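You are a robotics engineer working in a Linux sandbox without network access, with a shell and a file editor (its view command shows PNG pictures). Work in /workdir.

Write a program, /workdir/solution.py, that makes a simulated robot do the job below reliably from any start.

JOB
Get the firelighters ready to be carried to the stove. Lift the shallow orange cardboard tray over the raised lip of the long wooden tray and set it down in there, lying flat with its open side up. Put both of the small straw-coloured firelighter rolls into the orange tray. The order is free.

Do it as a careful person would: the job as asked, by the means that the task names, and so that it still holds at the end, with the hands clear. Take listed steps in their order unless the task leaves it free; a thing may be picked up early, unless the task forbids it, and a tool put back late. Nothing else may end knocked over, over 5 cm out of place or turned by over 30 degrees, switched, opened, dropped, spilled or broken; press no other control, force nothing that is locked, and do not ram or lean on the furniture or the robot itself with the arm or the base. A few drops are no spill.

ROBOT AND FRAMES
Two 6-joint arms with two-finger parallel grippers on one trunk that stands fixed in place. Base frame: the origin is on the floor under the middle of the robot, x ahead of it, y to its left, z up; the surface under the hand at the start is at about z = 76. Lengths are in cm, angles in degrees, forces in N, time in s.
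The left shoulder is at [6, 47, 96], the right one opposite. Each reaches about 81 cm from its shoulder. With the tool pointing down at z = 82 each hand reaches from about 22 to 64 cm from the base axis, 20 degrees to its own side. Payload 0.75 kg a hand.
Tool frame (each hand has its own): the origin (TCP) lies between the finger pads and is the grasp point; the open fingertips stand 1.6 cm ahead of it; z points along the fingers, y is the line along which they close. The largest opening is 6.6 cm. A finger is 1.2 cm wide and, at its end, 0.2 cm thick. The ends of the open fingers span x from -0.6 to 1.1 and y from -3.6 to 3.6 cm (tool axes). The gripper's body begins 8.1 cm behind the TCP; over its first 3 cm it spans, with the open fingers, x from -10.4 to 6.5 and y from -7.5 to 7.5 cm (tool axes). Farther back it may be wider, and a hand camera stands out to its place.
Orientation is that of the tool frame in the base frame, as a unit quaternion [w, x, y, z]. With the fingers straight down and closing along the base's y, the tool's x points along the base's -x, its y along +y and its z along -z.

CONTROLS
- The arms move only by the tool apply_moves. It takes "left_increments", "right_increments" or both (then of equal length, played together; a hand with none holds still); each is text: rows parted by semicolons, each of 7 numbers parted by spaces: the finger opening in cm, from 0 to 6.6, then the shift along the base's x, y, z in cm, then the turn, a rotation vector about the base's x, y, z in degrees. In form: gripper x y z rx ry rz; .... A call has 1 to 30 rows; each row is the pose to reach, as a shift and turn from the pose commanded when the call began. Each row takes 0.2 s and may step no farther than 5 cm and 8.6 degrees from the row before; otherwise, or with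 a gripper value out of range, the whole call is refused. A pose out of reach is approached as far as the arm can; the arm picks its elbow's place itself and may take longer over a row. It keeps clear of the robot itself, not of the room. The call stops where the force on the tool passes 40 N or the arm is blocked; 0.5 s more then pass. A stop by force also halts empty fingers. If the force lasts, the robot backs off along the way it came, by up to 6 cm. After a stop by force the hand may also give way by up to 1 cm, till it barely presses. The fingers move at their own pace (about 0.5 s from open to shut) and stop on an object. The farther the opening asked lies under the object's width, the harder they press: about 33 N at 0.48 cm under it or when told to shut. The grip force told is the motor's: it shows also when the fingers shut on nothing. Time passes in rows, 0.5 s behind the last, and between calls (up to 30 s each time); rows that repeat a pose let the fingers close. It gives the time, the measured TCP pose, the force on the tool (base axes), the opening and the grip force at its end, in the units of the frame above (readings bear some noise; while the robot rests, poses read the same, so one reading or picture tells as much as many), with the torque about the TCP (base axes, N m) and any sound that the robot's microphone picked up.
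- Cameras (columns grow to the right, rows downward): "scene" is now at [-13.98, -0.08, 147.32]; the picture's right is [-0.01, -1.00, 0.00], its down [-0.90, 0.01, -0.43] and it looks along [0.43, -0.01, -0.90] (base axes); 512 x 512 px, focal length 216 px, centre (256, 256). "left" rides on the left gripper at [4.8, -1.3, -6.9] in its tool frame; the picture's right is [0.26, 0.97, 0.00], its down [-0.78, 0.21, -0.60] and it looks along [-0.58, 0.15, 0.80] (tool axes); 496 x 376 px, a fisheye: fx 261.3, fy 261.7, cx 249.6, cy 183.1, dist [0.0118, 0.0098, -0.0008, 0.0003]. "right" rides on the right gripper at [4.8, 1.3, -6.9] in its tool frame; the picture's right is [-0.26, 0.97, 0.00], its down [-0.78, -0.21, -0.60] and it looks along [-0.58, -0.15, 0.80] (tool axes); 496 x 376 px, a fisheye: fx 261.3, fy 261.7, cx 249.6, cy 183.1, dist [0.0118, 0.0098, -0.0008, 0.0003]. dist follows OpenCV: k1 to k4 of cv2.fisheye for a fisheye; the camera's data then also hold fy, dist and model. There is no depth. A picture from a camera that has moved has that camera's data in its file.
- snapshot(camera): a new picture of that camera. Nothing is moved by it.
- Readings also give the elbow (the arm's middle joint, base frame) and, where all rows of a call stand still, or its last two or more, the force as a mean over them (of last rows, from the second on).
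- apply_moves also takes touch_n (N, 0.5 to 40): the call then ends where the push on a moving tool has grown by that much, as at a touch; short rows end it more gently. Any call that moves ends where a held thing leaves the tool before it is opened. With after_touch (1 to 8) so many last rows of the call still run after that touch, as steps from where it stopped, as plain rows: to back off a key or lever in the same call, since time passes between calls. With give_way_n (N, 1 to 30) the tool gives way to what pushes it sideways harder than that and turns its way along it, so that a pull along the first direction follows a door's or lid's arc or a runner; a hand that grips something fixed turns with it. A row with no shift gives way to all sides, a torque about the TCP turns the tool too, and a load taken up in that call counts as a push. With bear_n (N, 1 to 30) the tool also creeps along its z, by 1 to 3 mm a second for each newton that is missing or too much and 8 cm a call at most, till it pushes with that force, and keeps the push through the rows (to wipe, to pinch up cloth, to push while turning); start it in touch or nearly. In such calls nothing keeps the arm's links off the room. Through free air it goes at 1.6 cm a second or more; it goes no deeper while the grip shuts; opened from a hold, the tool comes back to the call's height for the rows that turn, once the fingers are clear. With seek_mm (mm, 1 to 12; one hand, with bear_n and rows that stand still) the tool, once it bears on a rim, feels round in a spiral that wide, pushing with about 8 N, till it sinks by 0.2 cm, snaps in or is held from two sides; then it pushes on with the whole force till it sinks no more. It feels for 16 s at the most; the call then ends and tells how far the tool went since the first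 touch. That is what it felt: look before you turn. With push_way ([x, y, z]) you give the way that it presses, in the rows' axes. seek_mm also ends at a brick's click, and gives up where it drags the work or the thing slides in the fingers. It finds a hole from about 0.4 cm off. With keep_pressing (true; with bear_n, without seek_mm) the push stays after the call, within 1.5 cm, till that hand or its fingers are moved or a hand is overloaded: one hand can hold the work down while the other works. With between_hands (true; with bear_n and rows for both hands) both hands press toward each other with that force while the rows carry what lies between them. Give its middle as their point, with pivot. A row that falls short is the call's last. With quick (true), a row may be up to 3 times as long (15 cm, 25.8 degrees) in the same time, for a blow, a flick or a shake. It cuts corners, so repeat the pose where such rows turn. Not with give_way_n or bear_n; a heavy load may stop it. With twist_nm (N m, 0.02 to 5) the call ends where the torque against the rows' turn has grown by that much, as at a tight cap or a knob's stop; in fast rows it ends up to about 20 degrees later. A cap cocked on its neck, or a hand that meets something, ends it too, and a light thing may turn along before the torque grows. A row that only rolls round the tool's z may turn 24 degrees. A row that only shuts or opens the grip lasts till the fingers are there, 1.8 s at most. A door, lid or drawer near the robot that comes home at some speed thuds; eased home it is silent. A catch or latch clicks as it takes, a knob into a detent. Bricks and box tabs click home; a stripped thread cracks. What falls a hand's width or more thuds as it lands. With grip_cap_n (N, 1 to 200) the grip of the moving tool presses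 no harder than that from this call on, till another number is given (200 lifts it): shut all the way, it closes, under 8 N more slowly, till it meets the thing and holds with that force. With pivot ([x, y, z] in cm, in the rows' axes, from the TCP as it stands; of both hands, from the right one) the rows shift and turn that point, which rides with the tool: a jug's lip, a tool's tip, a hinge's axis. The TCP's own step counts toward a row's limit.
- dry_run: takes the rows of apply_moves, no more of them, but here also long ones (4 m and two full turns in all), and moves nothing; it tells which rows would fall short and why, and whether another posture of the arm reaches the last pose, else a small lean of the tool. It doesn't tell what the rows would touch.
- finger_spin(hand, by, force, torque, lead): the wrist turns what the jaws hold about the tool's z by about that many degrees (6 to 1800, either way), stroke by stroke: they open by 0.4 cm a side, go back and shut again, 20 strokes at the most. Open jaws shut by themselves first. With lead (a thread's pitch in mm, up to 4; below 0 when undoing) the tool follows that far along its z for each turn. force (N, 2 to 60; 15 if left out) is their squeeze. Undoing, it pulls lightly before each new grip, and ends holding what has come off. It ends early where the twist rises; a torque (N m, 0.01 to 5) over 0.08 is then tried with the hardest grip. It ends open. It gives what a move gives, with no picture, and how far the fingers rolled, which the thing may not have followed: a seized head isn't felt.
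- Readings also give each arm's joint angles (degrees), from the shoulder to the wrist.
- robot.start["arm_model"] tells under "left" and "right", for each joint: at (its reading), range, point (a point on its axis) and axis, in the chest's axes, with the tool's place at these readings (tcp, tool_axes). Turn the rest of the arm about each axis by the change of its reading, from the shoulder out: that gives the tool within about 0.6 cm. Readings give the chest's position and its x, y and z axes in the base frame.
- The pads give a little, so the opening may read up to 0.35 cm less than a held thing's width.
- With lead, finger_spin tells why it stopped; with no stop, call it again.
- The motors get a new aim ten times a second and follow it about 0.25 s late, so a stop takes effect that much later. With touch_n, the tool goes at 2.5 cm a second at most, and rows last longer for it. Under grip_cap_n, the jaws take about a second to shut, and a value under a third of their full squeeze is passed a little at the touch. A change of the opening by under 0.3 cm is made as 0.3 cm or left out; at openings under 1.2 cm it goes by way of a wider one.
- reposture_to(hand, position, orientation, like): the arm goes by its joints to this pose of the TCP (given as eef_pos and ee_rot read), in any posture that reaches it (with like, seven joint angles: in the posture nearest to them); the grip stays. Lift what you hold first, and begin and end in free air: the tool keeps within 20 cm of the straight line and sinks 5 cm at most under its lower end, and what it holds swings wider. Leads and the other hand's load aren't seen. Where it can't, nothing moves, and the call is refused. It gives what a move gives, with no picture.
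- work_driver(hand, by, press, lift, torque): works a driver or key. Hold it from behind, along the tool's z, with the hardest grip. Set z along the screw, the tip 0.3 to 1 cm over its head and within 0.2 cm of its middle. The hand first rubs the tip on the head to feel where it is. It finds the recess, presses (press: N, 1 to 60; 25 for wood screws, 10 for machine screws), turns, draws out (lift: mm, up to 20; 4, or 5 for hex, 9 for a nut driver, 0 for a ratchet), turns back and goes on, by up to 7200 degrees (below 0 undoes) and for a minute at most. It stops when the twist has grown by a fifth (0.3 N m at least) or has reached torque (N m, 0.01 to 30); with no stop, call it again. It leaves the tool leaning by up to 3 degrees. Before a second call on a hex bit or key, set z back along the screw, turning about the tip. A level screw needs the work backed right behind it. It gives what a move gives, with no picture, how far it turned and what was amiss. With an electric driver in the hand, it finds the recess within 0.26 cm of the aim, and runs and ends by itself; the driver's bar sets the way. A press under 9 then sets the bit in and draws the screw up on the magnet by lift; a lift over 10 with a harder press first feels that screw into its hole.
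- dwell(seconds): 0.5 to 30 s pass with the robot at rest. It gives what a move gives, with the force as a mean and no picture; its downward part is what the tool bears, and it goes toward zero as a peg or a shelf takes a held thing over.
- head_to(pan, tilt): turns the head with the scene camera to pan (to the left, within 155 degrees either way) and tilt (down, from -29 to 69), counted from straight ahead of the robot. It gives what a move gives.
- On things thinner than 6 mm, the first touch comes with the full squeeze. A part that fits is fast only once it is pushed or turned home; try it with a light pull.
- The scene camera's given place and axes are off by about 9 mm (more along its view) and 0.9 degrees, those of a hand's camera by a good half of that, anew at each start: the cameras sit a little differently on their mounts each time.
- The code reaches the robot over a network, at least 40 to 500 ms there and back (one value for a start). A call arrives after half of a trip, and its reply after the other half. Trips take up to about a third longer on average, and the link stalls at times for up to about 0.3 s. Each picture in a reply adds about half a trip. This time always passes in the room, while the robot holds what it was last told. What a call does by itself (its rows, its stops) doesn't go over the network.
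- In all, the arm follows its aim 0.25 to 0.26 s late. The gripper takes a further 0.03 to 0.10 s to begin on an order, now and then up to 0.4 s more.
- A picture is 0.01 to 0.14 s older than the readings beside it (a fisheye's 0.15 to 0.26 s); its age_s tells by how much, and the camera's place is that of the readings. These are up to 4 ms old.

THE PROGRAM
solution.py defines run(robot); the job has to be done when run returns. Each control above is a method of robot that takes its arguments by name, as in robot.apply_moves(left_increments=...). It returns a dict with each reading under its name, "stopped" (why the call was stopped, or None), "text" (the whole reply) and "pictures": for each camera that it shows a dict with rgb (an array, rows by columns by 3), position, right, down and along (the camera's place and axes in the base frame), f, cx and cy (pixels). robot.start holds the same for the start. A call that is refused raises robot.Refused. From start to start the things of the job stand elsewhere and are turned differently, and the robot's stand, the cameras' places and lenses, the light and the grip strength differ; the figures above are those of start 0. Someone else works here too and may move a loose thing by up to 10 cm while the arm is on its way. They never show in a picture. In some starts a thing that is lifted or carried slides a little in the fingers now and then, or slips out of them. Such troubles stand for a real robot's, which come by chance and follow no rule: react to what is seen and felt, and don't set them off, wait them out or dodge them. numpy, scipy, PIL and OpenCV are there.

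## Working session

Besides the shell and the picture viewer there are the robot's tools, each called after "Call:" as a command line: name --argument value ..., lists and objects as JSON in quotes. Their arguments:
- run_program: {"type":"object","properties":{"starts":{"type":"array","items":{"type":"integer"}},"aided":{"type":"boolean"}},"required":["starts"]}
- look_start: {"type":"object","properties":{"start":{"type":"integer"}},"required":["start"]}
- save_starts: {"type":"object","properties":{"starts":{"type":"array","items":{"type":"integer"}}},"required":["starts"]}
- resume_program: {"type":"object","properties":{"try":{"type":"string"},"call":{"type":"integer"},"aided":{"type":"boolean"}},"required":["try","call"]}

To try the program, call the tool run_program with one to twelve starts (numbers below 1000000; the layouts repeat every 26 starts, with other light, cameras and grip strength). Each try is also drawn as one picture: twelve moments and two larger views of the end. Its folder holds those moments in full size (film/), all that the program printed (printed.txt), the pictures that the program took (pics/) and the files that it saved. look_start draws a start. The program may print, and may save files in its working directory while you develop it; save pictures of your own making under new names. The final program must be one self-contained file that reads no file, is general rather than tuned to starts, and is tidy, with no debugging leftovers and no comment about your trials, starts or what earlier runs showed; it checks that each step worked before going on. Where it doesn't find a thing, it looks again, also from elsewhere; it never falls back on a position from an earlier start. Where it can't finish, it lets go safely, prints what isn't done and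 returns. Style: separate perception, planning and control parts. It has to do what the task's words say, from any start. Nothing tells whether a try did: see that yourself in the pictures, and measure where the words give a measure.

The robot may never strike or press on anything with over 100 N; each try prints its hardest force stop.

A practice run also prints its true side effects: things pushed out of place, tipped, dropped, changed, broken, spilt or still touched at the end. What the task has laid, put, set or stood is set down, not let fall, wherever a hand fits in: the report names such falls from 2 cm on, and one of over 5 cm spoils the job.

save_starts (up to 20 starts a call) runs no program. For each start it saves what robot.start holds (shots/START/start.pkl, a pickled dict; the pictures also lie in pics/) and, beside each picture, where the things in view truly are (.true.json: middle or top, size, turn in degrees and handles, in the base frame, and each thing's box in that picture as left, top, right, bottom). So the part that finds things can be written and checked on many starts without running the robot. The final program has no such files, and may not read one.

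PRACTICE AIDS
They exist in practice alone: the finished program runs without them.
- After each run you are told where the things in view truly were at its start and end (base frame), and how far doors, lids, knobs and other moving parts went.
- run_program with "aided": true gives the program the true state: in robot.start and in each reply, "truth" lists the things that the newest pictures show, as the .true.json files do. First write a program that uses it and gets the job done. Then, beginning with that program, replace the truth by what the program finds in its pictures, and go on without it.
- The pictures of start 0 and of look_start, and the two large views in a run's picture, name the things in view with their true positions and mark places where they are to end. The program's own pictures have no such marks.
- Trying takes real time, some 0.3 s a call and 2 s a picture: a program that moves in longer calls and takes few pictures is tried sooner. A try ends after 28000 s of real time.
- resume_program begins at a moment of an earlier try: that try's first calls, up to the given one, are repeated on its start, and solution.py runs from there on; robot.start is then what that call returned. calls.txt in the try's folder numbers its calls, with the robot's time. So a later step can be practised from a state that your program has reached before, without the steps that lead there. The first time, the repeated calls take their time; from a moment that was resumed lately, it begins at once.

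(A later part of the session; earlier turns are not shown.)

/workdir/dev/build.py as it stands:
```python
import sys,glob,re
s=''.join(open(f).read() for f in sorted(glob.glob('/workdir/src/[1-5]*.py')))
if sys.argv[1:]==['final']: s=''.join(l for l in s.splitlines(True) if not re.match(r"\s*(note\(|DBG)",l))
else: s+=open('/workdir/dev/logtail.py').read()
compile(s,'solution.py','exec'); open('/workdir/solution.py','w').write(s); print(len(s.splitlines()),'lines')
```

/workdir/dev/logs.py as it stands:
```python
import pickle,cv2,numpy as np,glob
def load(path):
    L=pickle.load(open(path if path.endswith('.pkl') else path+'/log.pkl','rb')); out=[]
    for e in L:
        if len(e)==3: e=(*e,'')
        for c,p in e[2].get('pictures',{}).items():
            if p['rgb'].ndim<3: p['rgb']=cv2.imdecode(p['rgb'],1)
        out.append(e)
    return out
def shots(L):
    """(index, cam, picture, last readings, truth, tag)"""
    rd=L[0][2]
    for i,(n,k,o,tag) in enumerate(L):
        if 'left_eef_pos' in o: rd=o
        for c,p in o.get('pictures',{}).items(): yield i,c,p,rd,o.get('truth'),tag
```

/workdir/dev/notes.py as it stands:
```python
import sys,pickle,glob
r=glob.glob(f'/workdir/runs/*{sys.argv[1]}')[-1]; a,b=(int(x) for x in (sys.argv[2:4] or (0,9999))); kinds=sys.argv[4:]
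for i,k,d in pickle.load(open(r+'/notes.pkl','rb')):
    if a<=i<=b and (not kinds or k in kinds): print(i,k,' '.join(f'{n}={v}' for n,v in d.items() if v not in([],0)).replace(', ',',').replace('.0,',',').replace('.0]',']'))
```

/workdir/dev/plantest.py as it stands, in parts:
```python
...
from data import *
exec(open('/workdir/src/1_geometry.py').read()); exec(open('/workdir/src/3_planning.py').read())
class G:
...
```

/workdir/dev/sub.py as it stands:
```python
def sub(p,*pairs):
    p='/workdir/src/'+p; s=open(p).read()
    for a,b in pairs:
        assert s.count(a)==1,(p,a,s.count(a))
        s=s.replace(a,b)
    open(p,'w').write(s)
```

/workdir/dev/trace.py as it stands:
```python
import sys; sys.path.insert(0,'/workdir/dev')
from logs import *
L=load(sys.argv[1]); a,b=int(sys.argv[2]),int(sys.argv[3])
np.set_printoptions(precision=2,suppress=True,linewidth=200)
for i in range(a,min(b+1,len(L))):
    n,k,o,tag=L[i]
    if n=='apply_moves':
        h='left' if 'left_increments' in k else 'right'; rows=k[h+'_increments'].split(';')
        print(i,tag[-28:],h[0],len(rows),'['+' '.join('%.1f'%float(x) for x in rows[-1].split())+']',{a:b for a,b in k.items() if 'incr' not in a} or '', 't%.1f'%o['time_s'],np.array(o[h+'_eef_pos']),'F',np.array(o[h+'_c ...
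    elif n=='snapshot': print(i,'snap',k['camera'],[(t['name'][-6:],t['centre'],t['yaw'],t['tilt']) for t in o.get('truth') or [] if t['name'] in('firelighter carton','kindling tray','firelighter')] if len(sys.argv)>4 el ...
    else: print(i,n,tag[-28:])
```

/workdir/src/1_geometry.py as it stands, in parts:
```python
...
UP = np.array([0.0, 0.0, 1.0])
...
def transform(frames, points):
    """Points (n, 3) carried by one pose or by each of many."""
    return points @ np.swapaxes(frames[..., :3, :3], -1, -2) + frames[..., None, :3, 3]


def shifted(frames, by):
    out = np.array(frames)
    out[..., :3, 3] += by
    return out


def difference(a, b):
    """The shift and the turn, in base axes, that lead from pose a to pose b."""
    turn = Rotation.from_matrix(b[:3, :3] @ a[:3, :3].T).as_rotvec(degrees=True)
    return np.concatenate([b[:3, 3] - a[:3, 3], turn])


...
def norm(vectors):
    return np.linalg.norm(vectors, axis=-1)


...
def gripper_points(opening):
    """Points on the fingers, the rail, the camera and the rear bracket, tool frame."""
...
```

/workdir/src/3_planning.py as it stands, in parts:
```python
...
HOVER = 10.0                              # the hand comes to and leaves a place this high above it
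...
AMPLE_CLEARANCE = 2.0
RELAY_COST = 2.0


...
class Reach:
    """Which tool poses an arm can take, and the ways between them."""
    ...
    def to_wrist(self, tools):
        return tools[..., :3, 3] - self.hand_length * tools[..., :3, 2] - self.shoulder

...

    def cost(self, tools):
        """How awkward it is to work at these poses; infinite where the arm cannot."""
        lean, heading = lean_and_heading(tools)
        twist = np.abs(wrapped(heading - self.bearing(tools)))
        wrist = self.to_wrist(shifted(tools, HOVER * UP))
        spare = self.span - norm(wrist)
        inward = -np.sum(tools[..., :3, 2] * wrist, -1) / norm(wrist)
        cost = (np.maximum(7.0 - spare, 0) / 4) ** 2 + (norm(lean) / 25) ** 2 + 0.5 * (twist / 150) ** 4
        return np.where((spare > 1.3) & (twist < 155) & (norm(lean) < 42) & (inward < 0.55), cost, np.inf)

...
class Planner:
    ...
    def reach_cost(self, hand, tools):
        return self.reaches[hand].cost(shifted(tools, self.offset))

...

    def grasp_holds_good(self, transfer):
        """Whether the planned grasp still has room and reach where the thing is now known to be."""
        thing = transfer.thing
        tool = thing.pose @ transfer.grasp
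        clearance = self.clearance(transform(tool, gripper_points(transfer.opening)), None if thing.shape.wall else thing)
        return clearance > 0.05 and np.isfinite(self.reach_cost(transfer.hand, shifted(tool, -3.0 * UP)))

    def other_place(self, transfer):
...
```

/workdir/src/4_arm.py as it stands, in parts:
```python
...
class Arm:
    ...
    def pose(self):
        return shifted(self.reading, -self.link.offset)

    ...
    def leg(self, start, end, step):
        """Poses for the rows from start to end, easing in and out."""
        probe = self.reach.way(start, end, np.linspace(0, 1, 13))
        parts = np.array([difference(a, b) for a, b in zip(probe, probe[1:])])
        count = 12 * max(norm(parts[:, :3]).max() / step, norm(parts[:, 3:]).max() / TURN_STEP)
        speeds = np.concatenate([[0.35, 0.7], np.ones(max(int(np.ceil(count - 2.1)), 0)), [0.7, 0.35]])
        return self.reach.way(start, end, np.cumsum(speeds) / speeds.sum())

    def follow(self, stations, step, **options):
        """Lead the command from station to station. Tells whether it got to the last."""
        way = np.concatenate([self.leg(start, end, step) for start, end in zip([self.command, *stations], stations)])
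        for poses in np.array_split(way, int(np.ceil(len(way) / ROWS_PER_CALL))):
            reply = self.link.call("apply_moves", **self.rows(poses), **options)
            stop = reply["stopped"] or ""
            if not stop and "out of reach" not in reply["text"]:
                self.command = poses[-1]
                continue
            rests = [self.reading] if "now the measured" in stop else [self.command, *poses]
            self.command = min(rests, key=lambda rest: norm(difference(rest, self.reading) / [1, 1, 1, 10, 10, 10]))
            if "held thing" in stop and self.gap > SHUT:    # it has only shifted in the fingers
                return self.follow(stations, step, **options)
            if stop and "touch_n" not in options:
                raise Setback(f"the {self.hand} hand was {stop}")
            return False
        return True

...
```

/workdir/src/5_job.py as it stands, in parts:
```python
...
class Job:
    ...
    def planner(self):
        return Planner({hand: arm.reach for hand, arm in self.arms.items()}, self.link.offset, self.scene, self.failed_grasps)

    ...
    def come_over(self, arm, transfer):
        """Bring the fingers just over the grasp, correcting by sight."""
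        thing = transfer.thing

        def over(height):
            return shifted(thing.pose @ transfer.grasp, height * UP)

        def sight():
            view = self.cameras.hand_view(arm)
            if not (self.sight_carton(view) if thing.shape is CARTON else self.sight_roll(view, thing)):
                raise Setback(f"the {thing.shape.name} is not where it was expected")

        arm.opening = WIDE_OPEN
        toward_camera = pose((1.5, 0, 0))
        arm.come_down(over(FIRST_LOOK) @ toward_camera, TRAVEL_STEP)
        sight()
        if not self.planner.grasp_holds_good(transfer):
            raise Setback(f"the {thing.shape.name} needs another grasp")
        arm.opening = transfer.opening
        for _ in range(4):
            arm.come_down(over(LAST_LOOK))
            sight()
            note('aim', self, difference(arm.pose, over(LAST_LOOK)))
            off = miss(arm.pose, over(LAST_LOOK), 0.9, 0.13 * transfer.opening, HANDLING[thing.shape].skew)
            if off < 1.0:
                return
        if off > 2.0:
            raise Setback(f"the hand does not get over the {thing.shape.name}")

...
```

View /workdir/runs/011_start16/film.png

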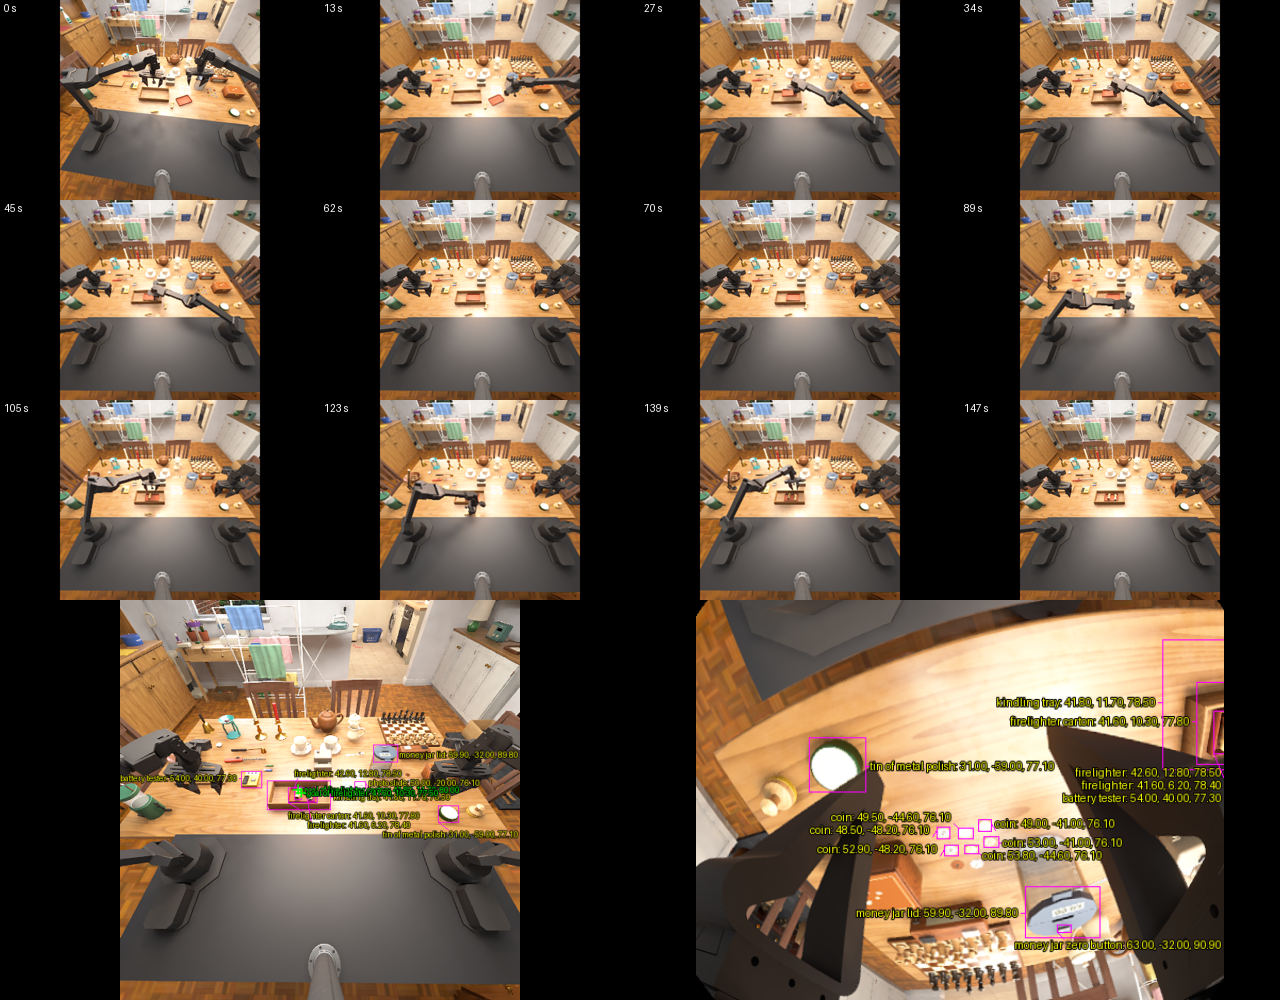

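```bash
cd /workdir && python dev/trace.py runs/011_start16 13 37 t; python dev/trace.py runs/011_start16 68 79 t
```

```text
13 move/bring/carry r 13 [0.0 -0.4 27.0 0.0 -0.6 1.5 -29.3]  t27.2 [41.08  5.22 87.35] F [-1.8 -4.1  2.9] gap 0.23 13.0 
14 snap right [('carton', [42.0, 11.3, 85.5], -89.0, 3), ('g tray', [42.6, 15.0, 78.5], 92.0, 0), ('ighter', [31.8, -3.8, 77.3], -3.0, 0), ('ighter', [23.8, 12.0, 77.3], -75.0, 0)]
15 snap scene [('carton', [42.0, 11.3, 85.5], -89.0, 3), ('g tray', [42.6, 15.0, 78.5], 92.0, 0), ('ighter', [31.8, -3.8, 77.3], -3.0, 0), ('ighter', [23.8, 12.0, 77.3], -75.0, 0)]
16 move/bring/line_up/come_down r 8 [0.0 0.9 0.9 -3.6 -0.9 -0.4 -0.5]  t30.0 [41.06  5.22 86.92] F [3.8 8.  2.3] gap 0.23 12.8 
17 snap right [('carton', [42.0, 11.3, 85.0], -89.0, 3), ('g tray', [42.6, 15.0, 78.5], 92.0, 0), ('ighter', [31.8, -3.8, 77.3], -3.0, 0), ('ighter', [23.8, 12.0, 77.3], -75.0, 0)]
18 snap scene [('carton', [42.0, 11.3, 85.0], -89.0, 3), ('g tray', [42.6, 15.0, 78.5], 92.0, 0), ('ighter', [31.8, -3.8, 77.3], -3.0, 0), ('ighter', [23.8, 12.0, 77.3], -75.0, 0)]
19 move/bring/line_up/come_down r 8 [0.0 0.9 0.9 -3.5 -1.0 -0.4 -1.0]  t32.8 [41.    5.19 86.78] F [4.1 6.3 0.7] gap 0.23 13.0 
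20 snap right [('carton', [41.9, 11.3, 84.9], -89.0, 3), ('g tray', [42.6, 15.0, 78.5], 92.0, 0), ('ighter', [31.8, -3.8, 77.3], -3.0, 0), ('ighter', [23.8, 12.0, 77.3], -75.0, 0)]
21 snap scene [('carton', [41.9, 11.3, 84.9], -89.0, 3), ('g tray', [42.6, 15.0, 78.5], 92.0, 0), ('ighter', [31.8, -3.8, 77.3], -3.0, 0), ('ighter', [23.8, 12.0, 77.3], -75.0, 0)]
22 move/bring/line_up/come_down r 8 [0.0 0.9 0.9 -3.6 -1.3 -0.2 -1.3]  t35.5 [41.06  5.23 87.27] F [-5.1 -9.5  1.4] gap 0.23 12.9 
23 snap right [('carton', [42.0, 11.3, 85.4], -89.0, 3), ('g tray', [42.6, 15.0, 78.5], 92.0, 0), ('ighter', [31.8, -3.8, 77.3], -3.0, 0), ('ighter', [23.8, 12.0, 77.3], -75.0, 0)]
24 snap scene [('carton', [42.0, 11.3, 85.4], -89.0, 3), ('g tray', [42.6, 15.0, 78.5], 92.0, 0), ('ighter', [31.8, -3.8, 77.3], -3.0, 0), ('ighter', [23.8, 12.0, 77.3], -75.0, 0)]
25 move/bring/line_up/come_down r 8 [0.0 0.9 0.8 -3.5 -1.1 -0.5 -1.0]  t38.2 [41.05  5.25 87.28] F [-0.7 -2.5  1.9] gap 0.23 13.5 
26 snap right [('carton', [42.0, 11.3, 85.4], -89.0, 3), ('g tray', [42.6, 15.0, 78.5], 92.0, 0), ('ighter', [31.8, -3.8, 77.3], -3.0, 0), ('ighter', [23.8, 12.0, 77.3], -75.0, 0)]
27 snap scene [('carton', [42.0, 11.3, 85.4], -89.0, 3), ('g tray', [42.6, 15.0, 78.5], 92.0, 0), ('ighter', [31.8, -3.8, 77.3], -3.0, 0), ('ighter', [23.8, 12.0, 77.3], -75.0, 0)]
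28 bring/lower/settle/come_down r 18 [0.0 0.8 0.9 -9.2 -1.1 -0.5 -1.0] {'touch_n': 24.0} t43.1 [41.52  5.62 81.95] F [2.6 3.8 4.5] gap 0.23 13.3 
29 bring/lower/settle/come_down r 8 [0.0 0.3 0.3 -3.4 -0.4 -0.2 -0.4] {'touch_n': 24.0} t45.1 [41.43  5.5  79.7 ] F [ 6.1 10.5  2.7] gap 0.23 13.2 
30 bring/lower/settle/come_down r 4 [0.0 0.1 0.1 -1.2 -0.1 -0.1 -0.1]  t46.6 [41.57  5.58 79.42] F [10.2 22.1  9.7] gap 0.23 13.1 
31 snap right [('carton', [42.7, 11.6, 77.8], -89.0, 0), ('g tray', [42.6, 15.0, 78.5], 92.0, 0), ('ighter', [31.8, -3.8, 77.3], -3.0, 0), ('ighter', [23.8, 12.0, 77.3], -75.0, 0)]
32 move/grip r 1 [1.8 0.0 0.0 0.0 0.0 0.0 0.0]  t48.3 [41.67  5.53 79.29] F [11.5 22.5  9.6] gap 1.76 0.0 
33 nspect/look_at/withdraw/rise r 8 [1.8 0.0 0.0 12.9 0.0 -0.0 0.0]  t50.0 [41.6   5.44 82.79] F [ -9.8 -18.2   1.6] gap 1.83 0.1 
34 ove/inspect/look_at/withdraw r 17 [6.6 -18.1 -44.5 20.1 1.8 19.3 -1.5]  t54.2 [ 23.88 -38.57 103.8 ] F [9.3 5.9 4.8] gap 6.55 0.1 
35 move/inspect/look_at l 12 [6.6 18.9 -24.9 -12.7 -0.0 0.0 0.0]  t57.4 [42.66 13.54 90.43] F [-12.6  12.5  -2.9] gap 6.6 0.1 
36 snap left [('carton', [41.9, 8.4, 77.8], -91.0, 0), ('g tray', [41.7, 11.1, 78.5], 91.0, 0), ('ighter', [31.5, -4.4, 77.3], -16.0, 0), ('ighter', [23.8, 12.0, 77.3], -75.0, 0)]
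37 withdraw l 12 [6.6 -18.9 24.9 12.7 0.0 0.0 -0.0]  t61.3 [ 24.14  37.9  103.41] F [ 8.4 -5.4  2.9] gap 6.6 0.1 
68 move/grasp/grip l 1 [0.0 0.0 0.0 0.0 0.0 0.0 0.0] {'grip_cap_n': 10.0} t122.9 [23.49  9.72 78.52] F [-1.4 -0.4  4.1] gap 2.46 9.9 
69 move/bring/carry/rise l 6 [0.0 0.0 0.0 9.9 -0.0 0.0 0.0]  t124.9 [23.31 10.11 86.66] F [ 0.9 -0.7 -8.4] gap 2.46 10.1 
70 move/bring/carry l 12 [0.0 19.2 -4.1 0.0 -1.1 -0.4 77.2]  t128.1 [42.34  5.75 87.94] F [-15.2  12.9   1. ] gap 2.46 10.0 
71 snap left [('carton', [41.7, 9.4, 77.8], -92.0, 0), ('g tray', [41.8, 11.7, 78.5], 90.0, 0), ('ighter', [42.8, 11.9, 78.5], -3.0, 0), ('ighter', [40.2, 5.7, 86.2], -1.0, 101)]
72 move/bring/line_up/come_down l 8 [0.0 1.3 -0.5 -5.7 0.0 -0.0 -1.7]  t131.0 [43.92  5.13 82.71] F [ 2.8 -3.   4.2] gap 2.46 10.0 
73 snap left [('carton', [41.7, 9.4, 77.8], -92.0, 0), ('g tray', [41.8, 11.7, 78.5], 90.0, 0), ('ighter', [42.8, 11.9, 78.5], -3.0, 0), ('ighter', [41.7, 5.2, 80.9], -2.0, 101)]
74 bring/lower/settle/come_down l 8 [0.0 0.2 0.5 -3.2 0.0 1.1 -0.3] {'touch_n': 24.0} t133.9 [44.02  5.35 80.1 ] F [-16.1  12.    9.8] gap 2.48 10.3 
75 bring/lower/settle/come_down l 4 [0.0 0.1 0.2 -0.6 0.7 0.0 0.0] {'touch_n': 24.0} t135.5 [44.08  5.33 79.94] F [-10.3   8.1  13.2] gap 2.48 10.4 
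76 move/grip l 1 [3.6 0.0 0.0 0.0 0.0 0.0 0.0]  t136.7 [44.1   5.13 80.02] F [-16.   10.   11.4] gap 3.46 0.0 
77 move/inspect/look_at/rise l 8 [3.6 0.0 0.0 13.3 -0.0 -0.0 -0.0]  t139.2 [43.99  6.   89.19] F [ 1.4 -1.9 -7.9] gap 3.57 0.0 
78 move/inspect/look_at l 5 [6.6 -2.5 3.3 -2.9 18.2 -14.4 3.9]  t141.0 [41.65  9.35 86.99] F [ 17.1 -17.1  -1.7] gap 6.57 0.0 
79 snap left [('carton', [41.6, 10.3, 77.8], -91.0, 0), ('g tray', [41.8, 11.7, 78.5], 90.0, 0), ('ighter', [42.6, 12.8, 78.5], -3.0, 0), ('ighter', [41.6, 6.2, 78.4], -3.0, 90)]
```

```bash
cd /workdir && python - <<'E'
import sys; sys.path.insert(0,'dev')
from logs import *
L=load('runs/011_start16')
for i in (13,16,19,28,30,33,34):
    o=L[i][2]; t=o['text']
    print(i,o['right_joint angles'],o['right_eef_pos'],o['right_ee_rot'],[l for l in t.splitlines() if not l.startswith(('left','right_','chest','time','head'))])
print(L[33][1]); print(L[0][2]['arm_model']['right'])
E
```

```text
13 [61.3, 66.2, 0.0, 17.0, -16.5, 88.0, 58.0] [41.08, 5.22, 87.35] [0.163, -0.022, 0.986, -0.006] ['right hand out of reach, approached as far as the arm can: row 13 (row 13: the arm is stretched; short by 0.8 cm and 1.0 degrees)', "right joints allow a turn about the tool's z of: [110.0, -230.0]"]
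16 [61.3, 66.2, 0.0, 17.7, -16.5, 87.4, 58.2] [41.06, 5.22, 86.92] [0.163, -0.022, 0.986, -0.007] ['right hand out of reach, approached as far as the arm can: row 2 (row 2: joint 2 at its end (1 is at the shoulder); short by 0.6 cm and 0.0 degrees)', "right joints allow a turn about the tool's z of: [110.0, -230.0]"]
19 [61.3, 66.2, 0.0, 17.9, -16.6, 87.3, 58.2] [41.0, 5.19, 86.78] [0.162, -0.023, 0.986, -0.009] ['right hand out of reach, approached as far as the arm can: row 2 (row 2: the arm is stretched; short by 0.7 cm and 1.0 degrees)', "right joints allow a turn about the tool's z of: [110.0, -230.0]"]
28 [61.4, 71.0, 0.0, 17.7, -17.6, 82.9, 60.4] [41.52, 5.62, 81.95] [0.169, -0.016, 0.985, -0.012] ['right hand out of reach, approached as far as the arm can: row 12 (row 12: joint 2 at its end (1 is at the shoulder); short by 0.7 cm and 0.0 degrees)', "right joints allow a turn about the tool's z of: [110.0, -230.0]"]
30 [61.5, 70.2, 0.0, 24.3, -18.4, 77.0, 62.4] [41.57, 5.58, 79.42] [0.174, -0.016, 0.985, -0.01] ["right joints allow a turn about the tool's z of: [0.0, 0.0]"]
33 [61.5, 69.8, 0.0, 18.7, -18.3, 83.1, 60.4] [41.6, 5.44, 82.79] [0.174, -0.016, 0.985, -0.014] ['right hand out of reach, approached as far as the arm can: row 4 (row 4: joint 2 at its end (1 is at the shoulder); short by 2.1 cm and 0.0 degrees)', "right joints allow a turn about the tool's z of: [110.0, -230.0]"]
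34 [25.0, -31.4, 0.0, 123.2, 0.2, 87.3, 25.0] [23.88, -38.57, 103.8] [0.007, 0.001, 1.0, 0.005] ["right joints allow a turn about the tool's z of: [150.0, -200.0]"]
{'right_increments': '1.800 0.000 0.000 0.739 0.000 -0.000 0.000; 1.800 0.000 0.000 2.217 0.000 -0.000 0.000; 1.800 0.000 -0.000 4.328 0.000 -0.000 0.000; 1.800 0.000 0.000 6.439 0.000 -0.000 0.000; 1.800 0.000 0.000 8.550 0.000 -0.000 0.000; 1.800 0.000 0.000 10.661 0.000 -0.000 0.000; 1.800 0.000 0.000 12.139 0.000 -0.000 0.000; 1.800 0.000 0.000 12.878 0.000 -0.000 0.000'}
{'at': [50.75, 10.86, 0.0, 74.58, -0.03, 95.24, 50.66], 'range': [[-175.0, 175.0], [-104.0, 70.0], [0.0, 0.0], [2.0, 178.0], [-175.0, 175.0], [-105.0, 126.0], [-175.0, 175.0]], 'point': [[6.0, -47.0, -4.81], [6.0, -47.0, 0.0], [6.0, -47.0, 0.0], [13.28, -38.09, 28.34], [25.89, -22.66, 29.93], [32.2, -14.94, 30.73], [32.12, -15.03, 20.25]], 'axis': [[0.0, 0.0, 1.0], [-0.7744, 0.6327, 0.0], [0.0, 0.0, 0.0], [-0.7744, 0.6327, 0.0], [0.6307, 0.772, 0.0795], [-0.7744, 0.6327, -0.0005], [-0.0071, -0.0095, -0.9999]], 'slides': [False, False, False, False, False, False, False], 'tcp': [32.06, -15.12, 10.75], 'tool_axes': [[-1.0, -0.0007, 0.0063], [-0.0008, 1.0, -0.0095], [-0.0063, -0.0095, -0.9999]]}
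```

```bash
cd /workdir && PYTHONPATH=dev python - <<'E'
from sub import sub
sub('3_planning.py',
('''    def cost(self, tools):
        """How awkward''','''    def spare(self, tools):
        """How much farther the arm could stretch."""
        return self.span - norm(self.to_wrist(tools))

    def eased(self, tools):
        """These poses, leaned about the TCP toward the shoulder where the arm would have to stretch fully."""
        axis = np.cross(self.to_wrist(tools), UP)
        angle = np.degrees(np.clip(LEAST_SPARE - self.spare(tools), 0, 5.0) / (0.85 * self.hand_length))
        places = tools[..., :3, 3]
        return pose(places, axis * (angle / norm(axis))[..., None]) @ shifted(tools, -places)

    def cost(self, tools):
        """How awkward'''),
('''        cost = (np.maximum(7.0 - spare, 0) / 4) ** 2 + (norm(lean) / 25) ** 2 + 0.5 * (twist / 150) ** 4
        return np.where((spare > 1.3) & (twist < 155)''','''        cost = (np.maximum(7.0 - spare, 0) / 4) ** 2 + (norm(lean) / 25) ** 2 + 0.5 * (twist / 150) ** 4
        return np.where((spare > LEAST_SPARE) & (twist < 155)'''),
('''RELAY_COST = 2.0
''','''LEAST_SPARE = 1.3                         # the arm stays this short of its full stretch
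RELAY_COST = 2.0
'''),
('''    def grasp_holds_good(self, transfer):
        """Whether the planned grasp still has room and reach where the thing is now known to be."""
        thing = transfer.thing
        tool = thing.pose @ transfer.grasp
        clearance = self.clearance(transform(tool, gripper_points(transfer.opening)), None if thing.shape.wall else thing)
        return clearance > 0.05 and np.isfinite(self.reach_cost(transfer.hand, shifted(tool, -3.0 * UP)))
''','''    def holds_good(self, transfer):
        """Whether the transfer still has room and reach, now that the thing has been seen from close by."""
        thing = transfer.thing
        tools = np.array([thing.pose, transfer.place]) @ transfer.grasp
        body = transform(tools[0], gripper_points(transfer.opening))
        spare = self.reaches[transfer.hand].spare(shifted(tools, self.offset + HOVER * UP))
        return self.clearance(body, None if thing.shape.wall else thing) > 0.05 and spare.min() > 0.3
'''))
sub('5_job.py',('self.planner.grasp_holds_good(transfer)','self.planner.holds_good(transfer)'))
sub('4_arm.py',('''        way = np.concatenate([self.leg(start, end, step) for start, end in zip([self.command, *stations], stations)])
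''','''        stations = self.reach.eased(np.array(stations))
        way = np.concatenate([self.leg(start, end, step) for start, end in zip([self.command, *stations], stations)])
'''))
E
python dev/build.py; python - <<'E'
import sys; sys.path.insert(0,'/workdir/dev'); sys.path.insert(0,'/workdir')
from logs import *; import solution as S, collections
L=load('/workdir/runs/011_start16'); st=L[0][2]
R=S.Reach(st['arm_model']['right'],np.array(st['chest position']))
def rd(o,h):
    w,x,y,z=o[h+'_ee_rot']; return S.pose(o[h+'_eef_pos'],S.Rotation.from_quat([x,y,z,w]).as_rotvec(degrees=True))
for i in (13,16,28,30,33):
    t=rd(L[i][2],'right'); u=S.shifted(t,10*S.UP); e=R.eased(np.array([t,u])); print(i,R.spare(t).round(2),R.spare(u).round(2),R.spare(e).round(2),S.difference(u,e[1]).round(1))
import glob
c=collections.Counter()
for d in sorted(glob.glob('/workdir/runs/01*/log.pkl')+glob.glob('/workdir/runs/009*/log.pkl')):
    L=load(d[:-8])
    for i,(n,k,o,tag) in enumerate(L):
        if 'out of reach' in o.get('text',''):
            h='left' if 'left_increments' in k else 'right'
            R=S.Reach(L[0][2]['arm_model'][h],np.array(L[0][2]['chest position']))
            print(d[14:-8],i,tag[-25:],o[h+'_eef_pos'],R.spare(rd(o,h)).round(1),[l[50:150] for l in o['text'].splitlines() if 'out of reach' in l])
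E
```

```text
1767 lines
13 0.06 -2.41 [1.46 1.76] [ 0.  0.  0. 11. -6. -0.]
16 0.11 -2.29 [1.45 1.74] [ 0.   0.   0.  10.6 -5.8  0. ]
28 0.06 -1.53 [1.44 1.64] [ 0.   0.   0.   8.4 -4.6 -0. ]
30 0.38 -0.8 [1.4  1.55] [ 0.   0.   0.   6.2 -3.4  0. ]
33 0.14 -1.58 [1.43 1.64] [ 0.   0.   0.   8.5 -4.6  0. ]
010_start2 94 e/bring/line_up/come_down [48.07, 9.2, 86.71] -0.0 ['rm can: row 5 (row 5: joint 2 at its end (1 is at the shoulder); short by 0.4 cm and 10.0 degrees)']
010_start2 96 e/bring/line_up/come_down [48.12, 9.0, 86.74] -0.0 ['rm can: row 2 (row 2: joint 2 at its end (1 is at the shoulder); short by 0.3 cm and 5.0 degrees)']
010_start32 51 ect/look_at/withdraw/rise [37.8, 6.26, 91.13] 0.0 ['arm can: row 7 (row 7: the arm is stretched; short by 0.9 cm and 0.0 degrees)']
011_start16 13 move/bring/carry [41.08, 5.22, 87.35] 0.1 ['arm can: row 13 (row 13: the arm is stretched; short by 0.8 cm and 1.0 degrees)']
011_start16 16 e/bring/line_up/come_down [41.06, 5.22, 86.92] 0.1 ['arm can: row 2 (row 2: joint 2 at its end (1 is at the shoulder); short by 0.6 cm and 0.0 degrees)']
011_start16 19 e/bring/line_up/come_down [41.0, 5.19, 86.78] 0.1 ['arm can: row 2 (row 2: the arm is stretched; short by 0.7 cm and 1.0 degrees)']
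011_start16 22 e/bring/line_up/come_down [41.06, 5.23, 87.27] 0.0 ['arm can: row 2 (row 2: joint 2 at its end (1 is at the shoulder); short by 0.6 cm and 1.0 degrees)']
011_start16 25 e/bring/line_up/come_down [41.05, 5.25, 87.28] 0.0 ['arm can: row 2 (row 2: joint 2 at its end (1 is at the shoulder); short by 0.6 cm and 1.0 degrees)']
011_start16 28 ng/lower/settle/come_down [41.52, 5.62, 81.95] 0.1 ['arm can: row 12 (row 12: joint 2 at its end (1 is at the shoulder); short by 0.7 cm and 0.0 degrees)']
011_start16 29 ng/lower/settle/come_down [41.43, 5.5, 79.7] 0.3 ['arm can: row 5 (row 5: joint 2 at its end (1 is at the shoulder); short by 0.6 cm and 0.0 degrees)']
011_start16 33 ect/look_at/withdraw/rise [41.6, 5.44, 82.79] 0.1 ['arm can: row 4 (row 4: joint 2 at its end (1 is at the shoulder); short by 2.1 cm and 0.0 degrees)']
```

```bash
cd /workdir && PYTHONPATH=dev python - <<'E'
from sub import sub
sub('3_planning.py',
('''        spare = self.reaches[transfer.hand].spare(shifted(tools, self.offset + HOVER * UP))
        return self.clearance(body, None if thing.shape.wall else thing) > 0.05 and spare.min() > 0.3
''','''        reach_costs = self.reach_cost(transfer.hand, shifted(tools, -0.5 * HOVER * UP))
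        return self.clearance(body, None if thing.shape.wall else thing) > 0.05 and np.isfinite(reach_costs).all()
'''))
E
python dev/build.py; for s in 2 17 20; do python dev/notes.py 011_start$s 0 999 plan | cut -c1-200; echo; done
```

```text
1767 lines
4 plan offset=[0,0] hand=right thing=orange tray at=([39.3,-15.5,77],97,0) to=([34,-9,77],90,0) into=None cost=3.8 opening=3.8
28 plan offset=[0.9,0.8] hand=left thing=orange tray at=([34.4,-9.5,77],82,0) to=([48.3,11.3,77.8],90,0) into=wooden tray cost=0.9 opening=3.8 lean=14
52 plan offset=[0.8,-0.3] hand=left thing=firelighter roll at=([29.6,2.4,77.2],30,0) to=([48.9,14.4,78.4],178,0) into=orange tray cost=1.3 opening=5.6 lean=7
72 plan offset=[0.2,-0.2] hand=left thing=firelighter roll at=([36.4,14.8,77.2],90,0) to=([48.6,8.8,78.4],89,0) into=orange tray cost=4.1 opening=4.2 lean=11
91 plan offset=[-0.2,0.5] hand=left thing=firelighter roll at=([48.6,7.1,78.4],89,0) to=([48,9.4,78.4],86,0) into=orange tray cost=4.4 opening=4.2 lean=11

10 plan offset=[0,0] hand=right thing=orange tray at=([47.2,-11.8,77],92,0) to=([37,-12,77],68,0) into=None cost=5.5 opening=3.8
31 plan offset=[-0.8,-0.6] hand=left thing=orange tray at=([36.9,-11.8,77],68,0) to=([48.9,14.8,77.8],90,0) into=wooden tray cost=2.3 opening=3.8 lean=21
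72 plan offset=[-1.7,-0.6] hand=left thing=firelighter roll at=([32.2,2.3,77.2],125,0) to=([48.7,11.8,78.4],177,0) into=orange tray cost=1.0 opening=5.6 lean=9
90 plan offset=[-2.1,-0.4] hand=left thing=firelighter roll at=([30,-7.7,77.2],-149,0) to=([48.4,18.3,78.4],-3,0) into=orange tray cost=2.1 opening=5.6 lean=9

4 plan offset=[0,0] hand=right thing=orange tray at=([45.5,-15.7,77],84,0) to=([43,-1.5,77],180,0) into=None cost=3.1 opening=3.8 lean=7
24 plan offset=[1,0] hand=left thing=orange tray at=([43.3,-2,77],-3,0) to=([44.9,15,77.8],12,0) into=wooden tray cost=0.8 opening=3.8 lean=14
48 plan offset=[-0.6,0.4] hand=left thing=firelighter roll at=([28,-1.6,77.2],60,0) to=([42.1,14.2,78.4],102,0) into=orange tray cost=1.1 opening=5.6
66 plan offset=[-0.8,0.9] hand=right thing=firelighter roll at=([33.6,-13.2,77.2],15,0) to=([32.5,-3,77.2],112,0) into=None cost=3.5 opening=5.6
88 plan offset=[-0.5,0.5] hand=left thing=firelighter roll at=([32,-3.6,77.2],105,0) to=([47.4,15.8,78.4],101,0) into=orange tray cost=1.4 opening=5.6 lean=7
```

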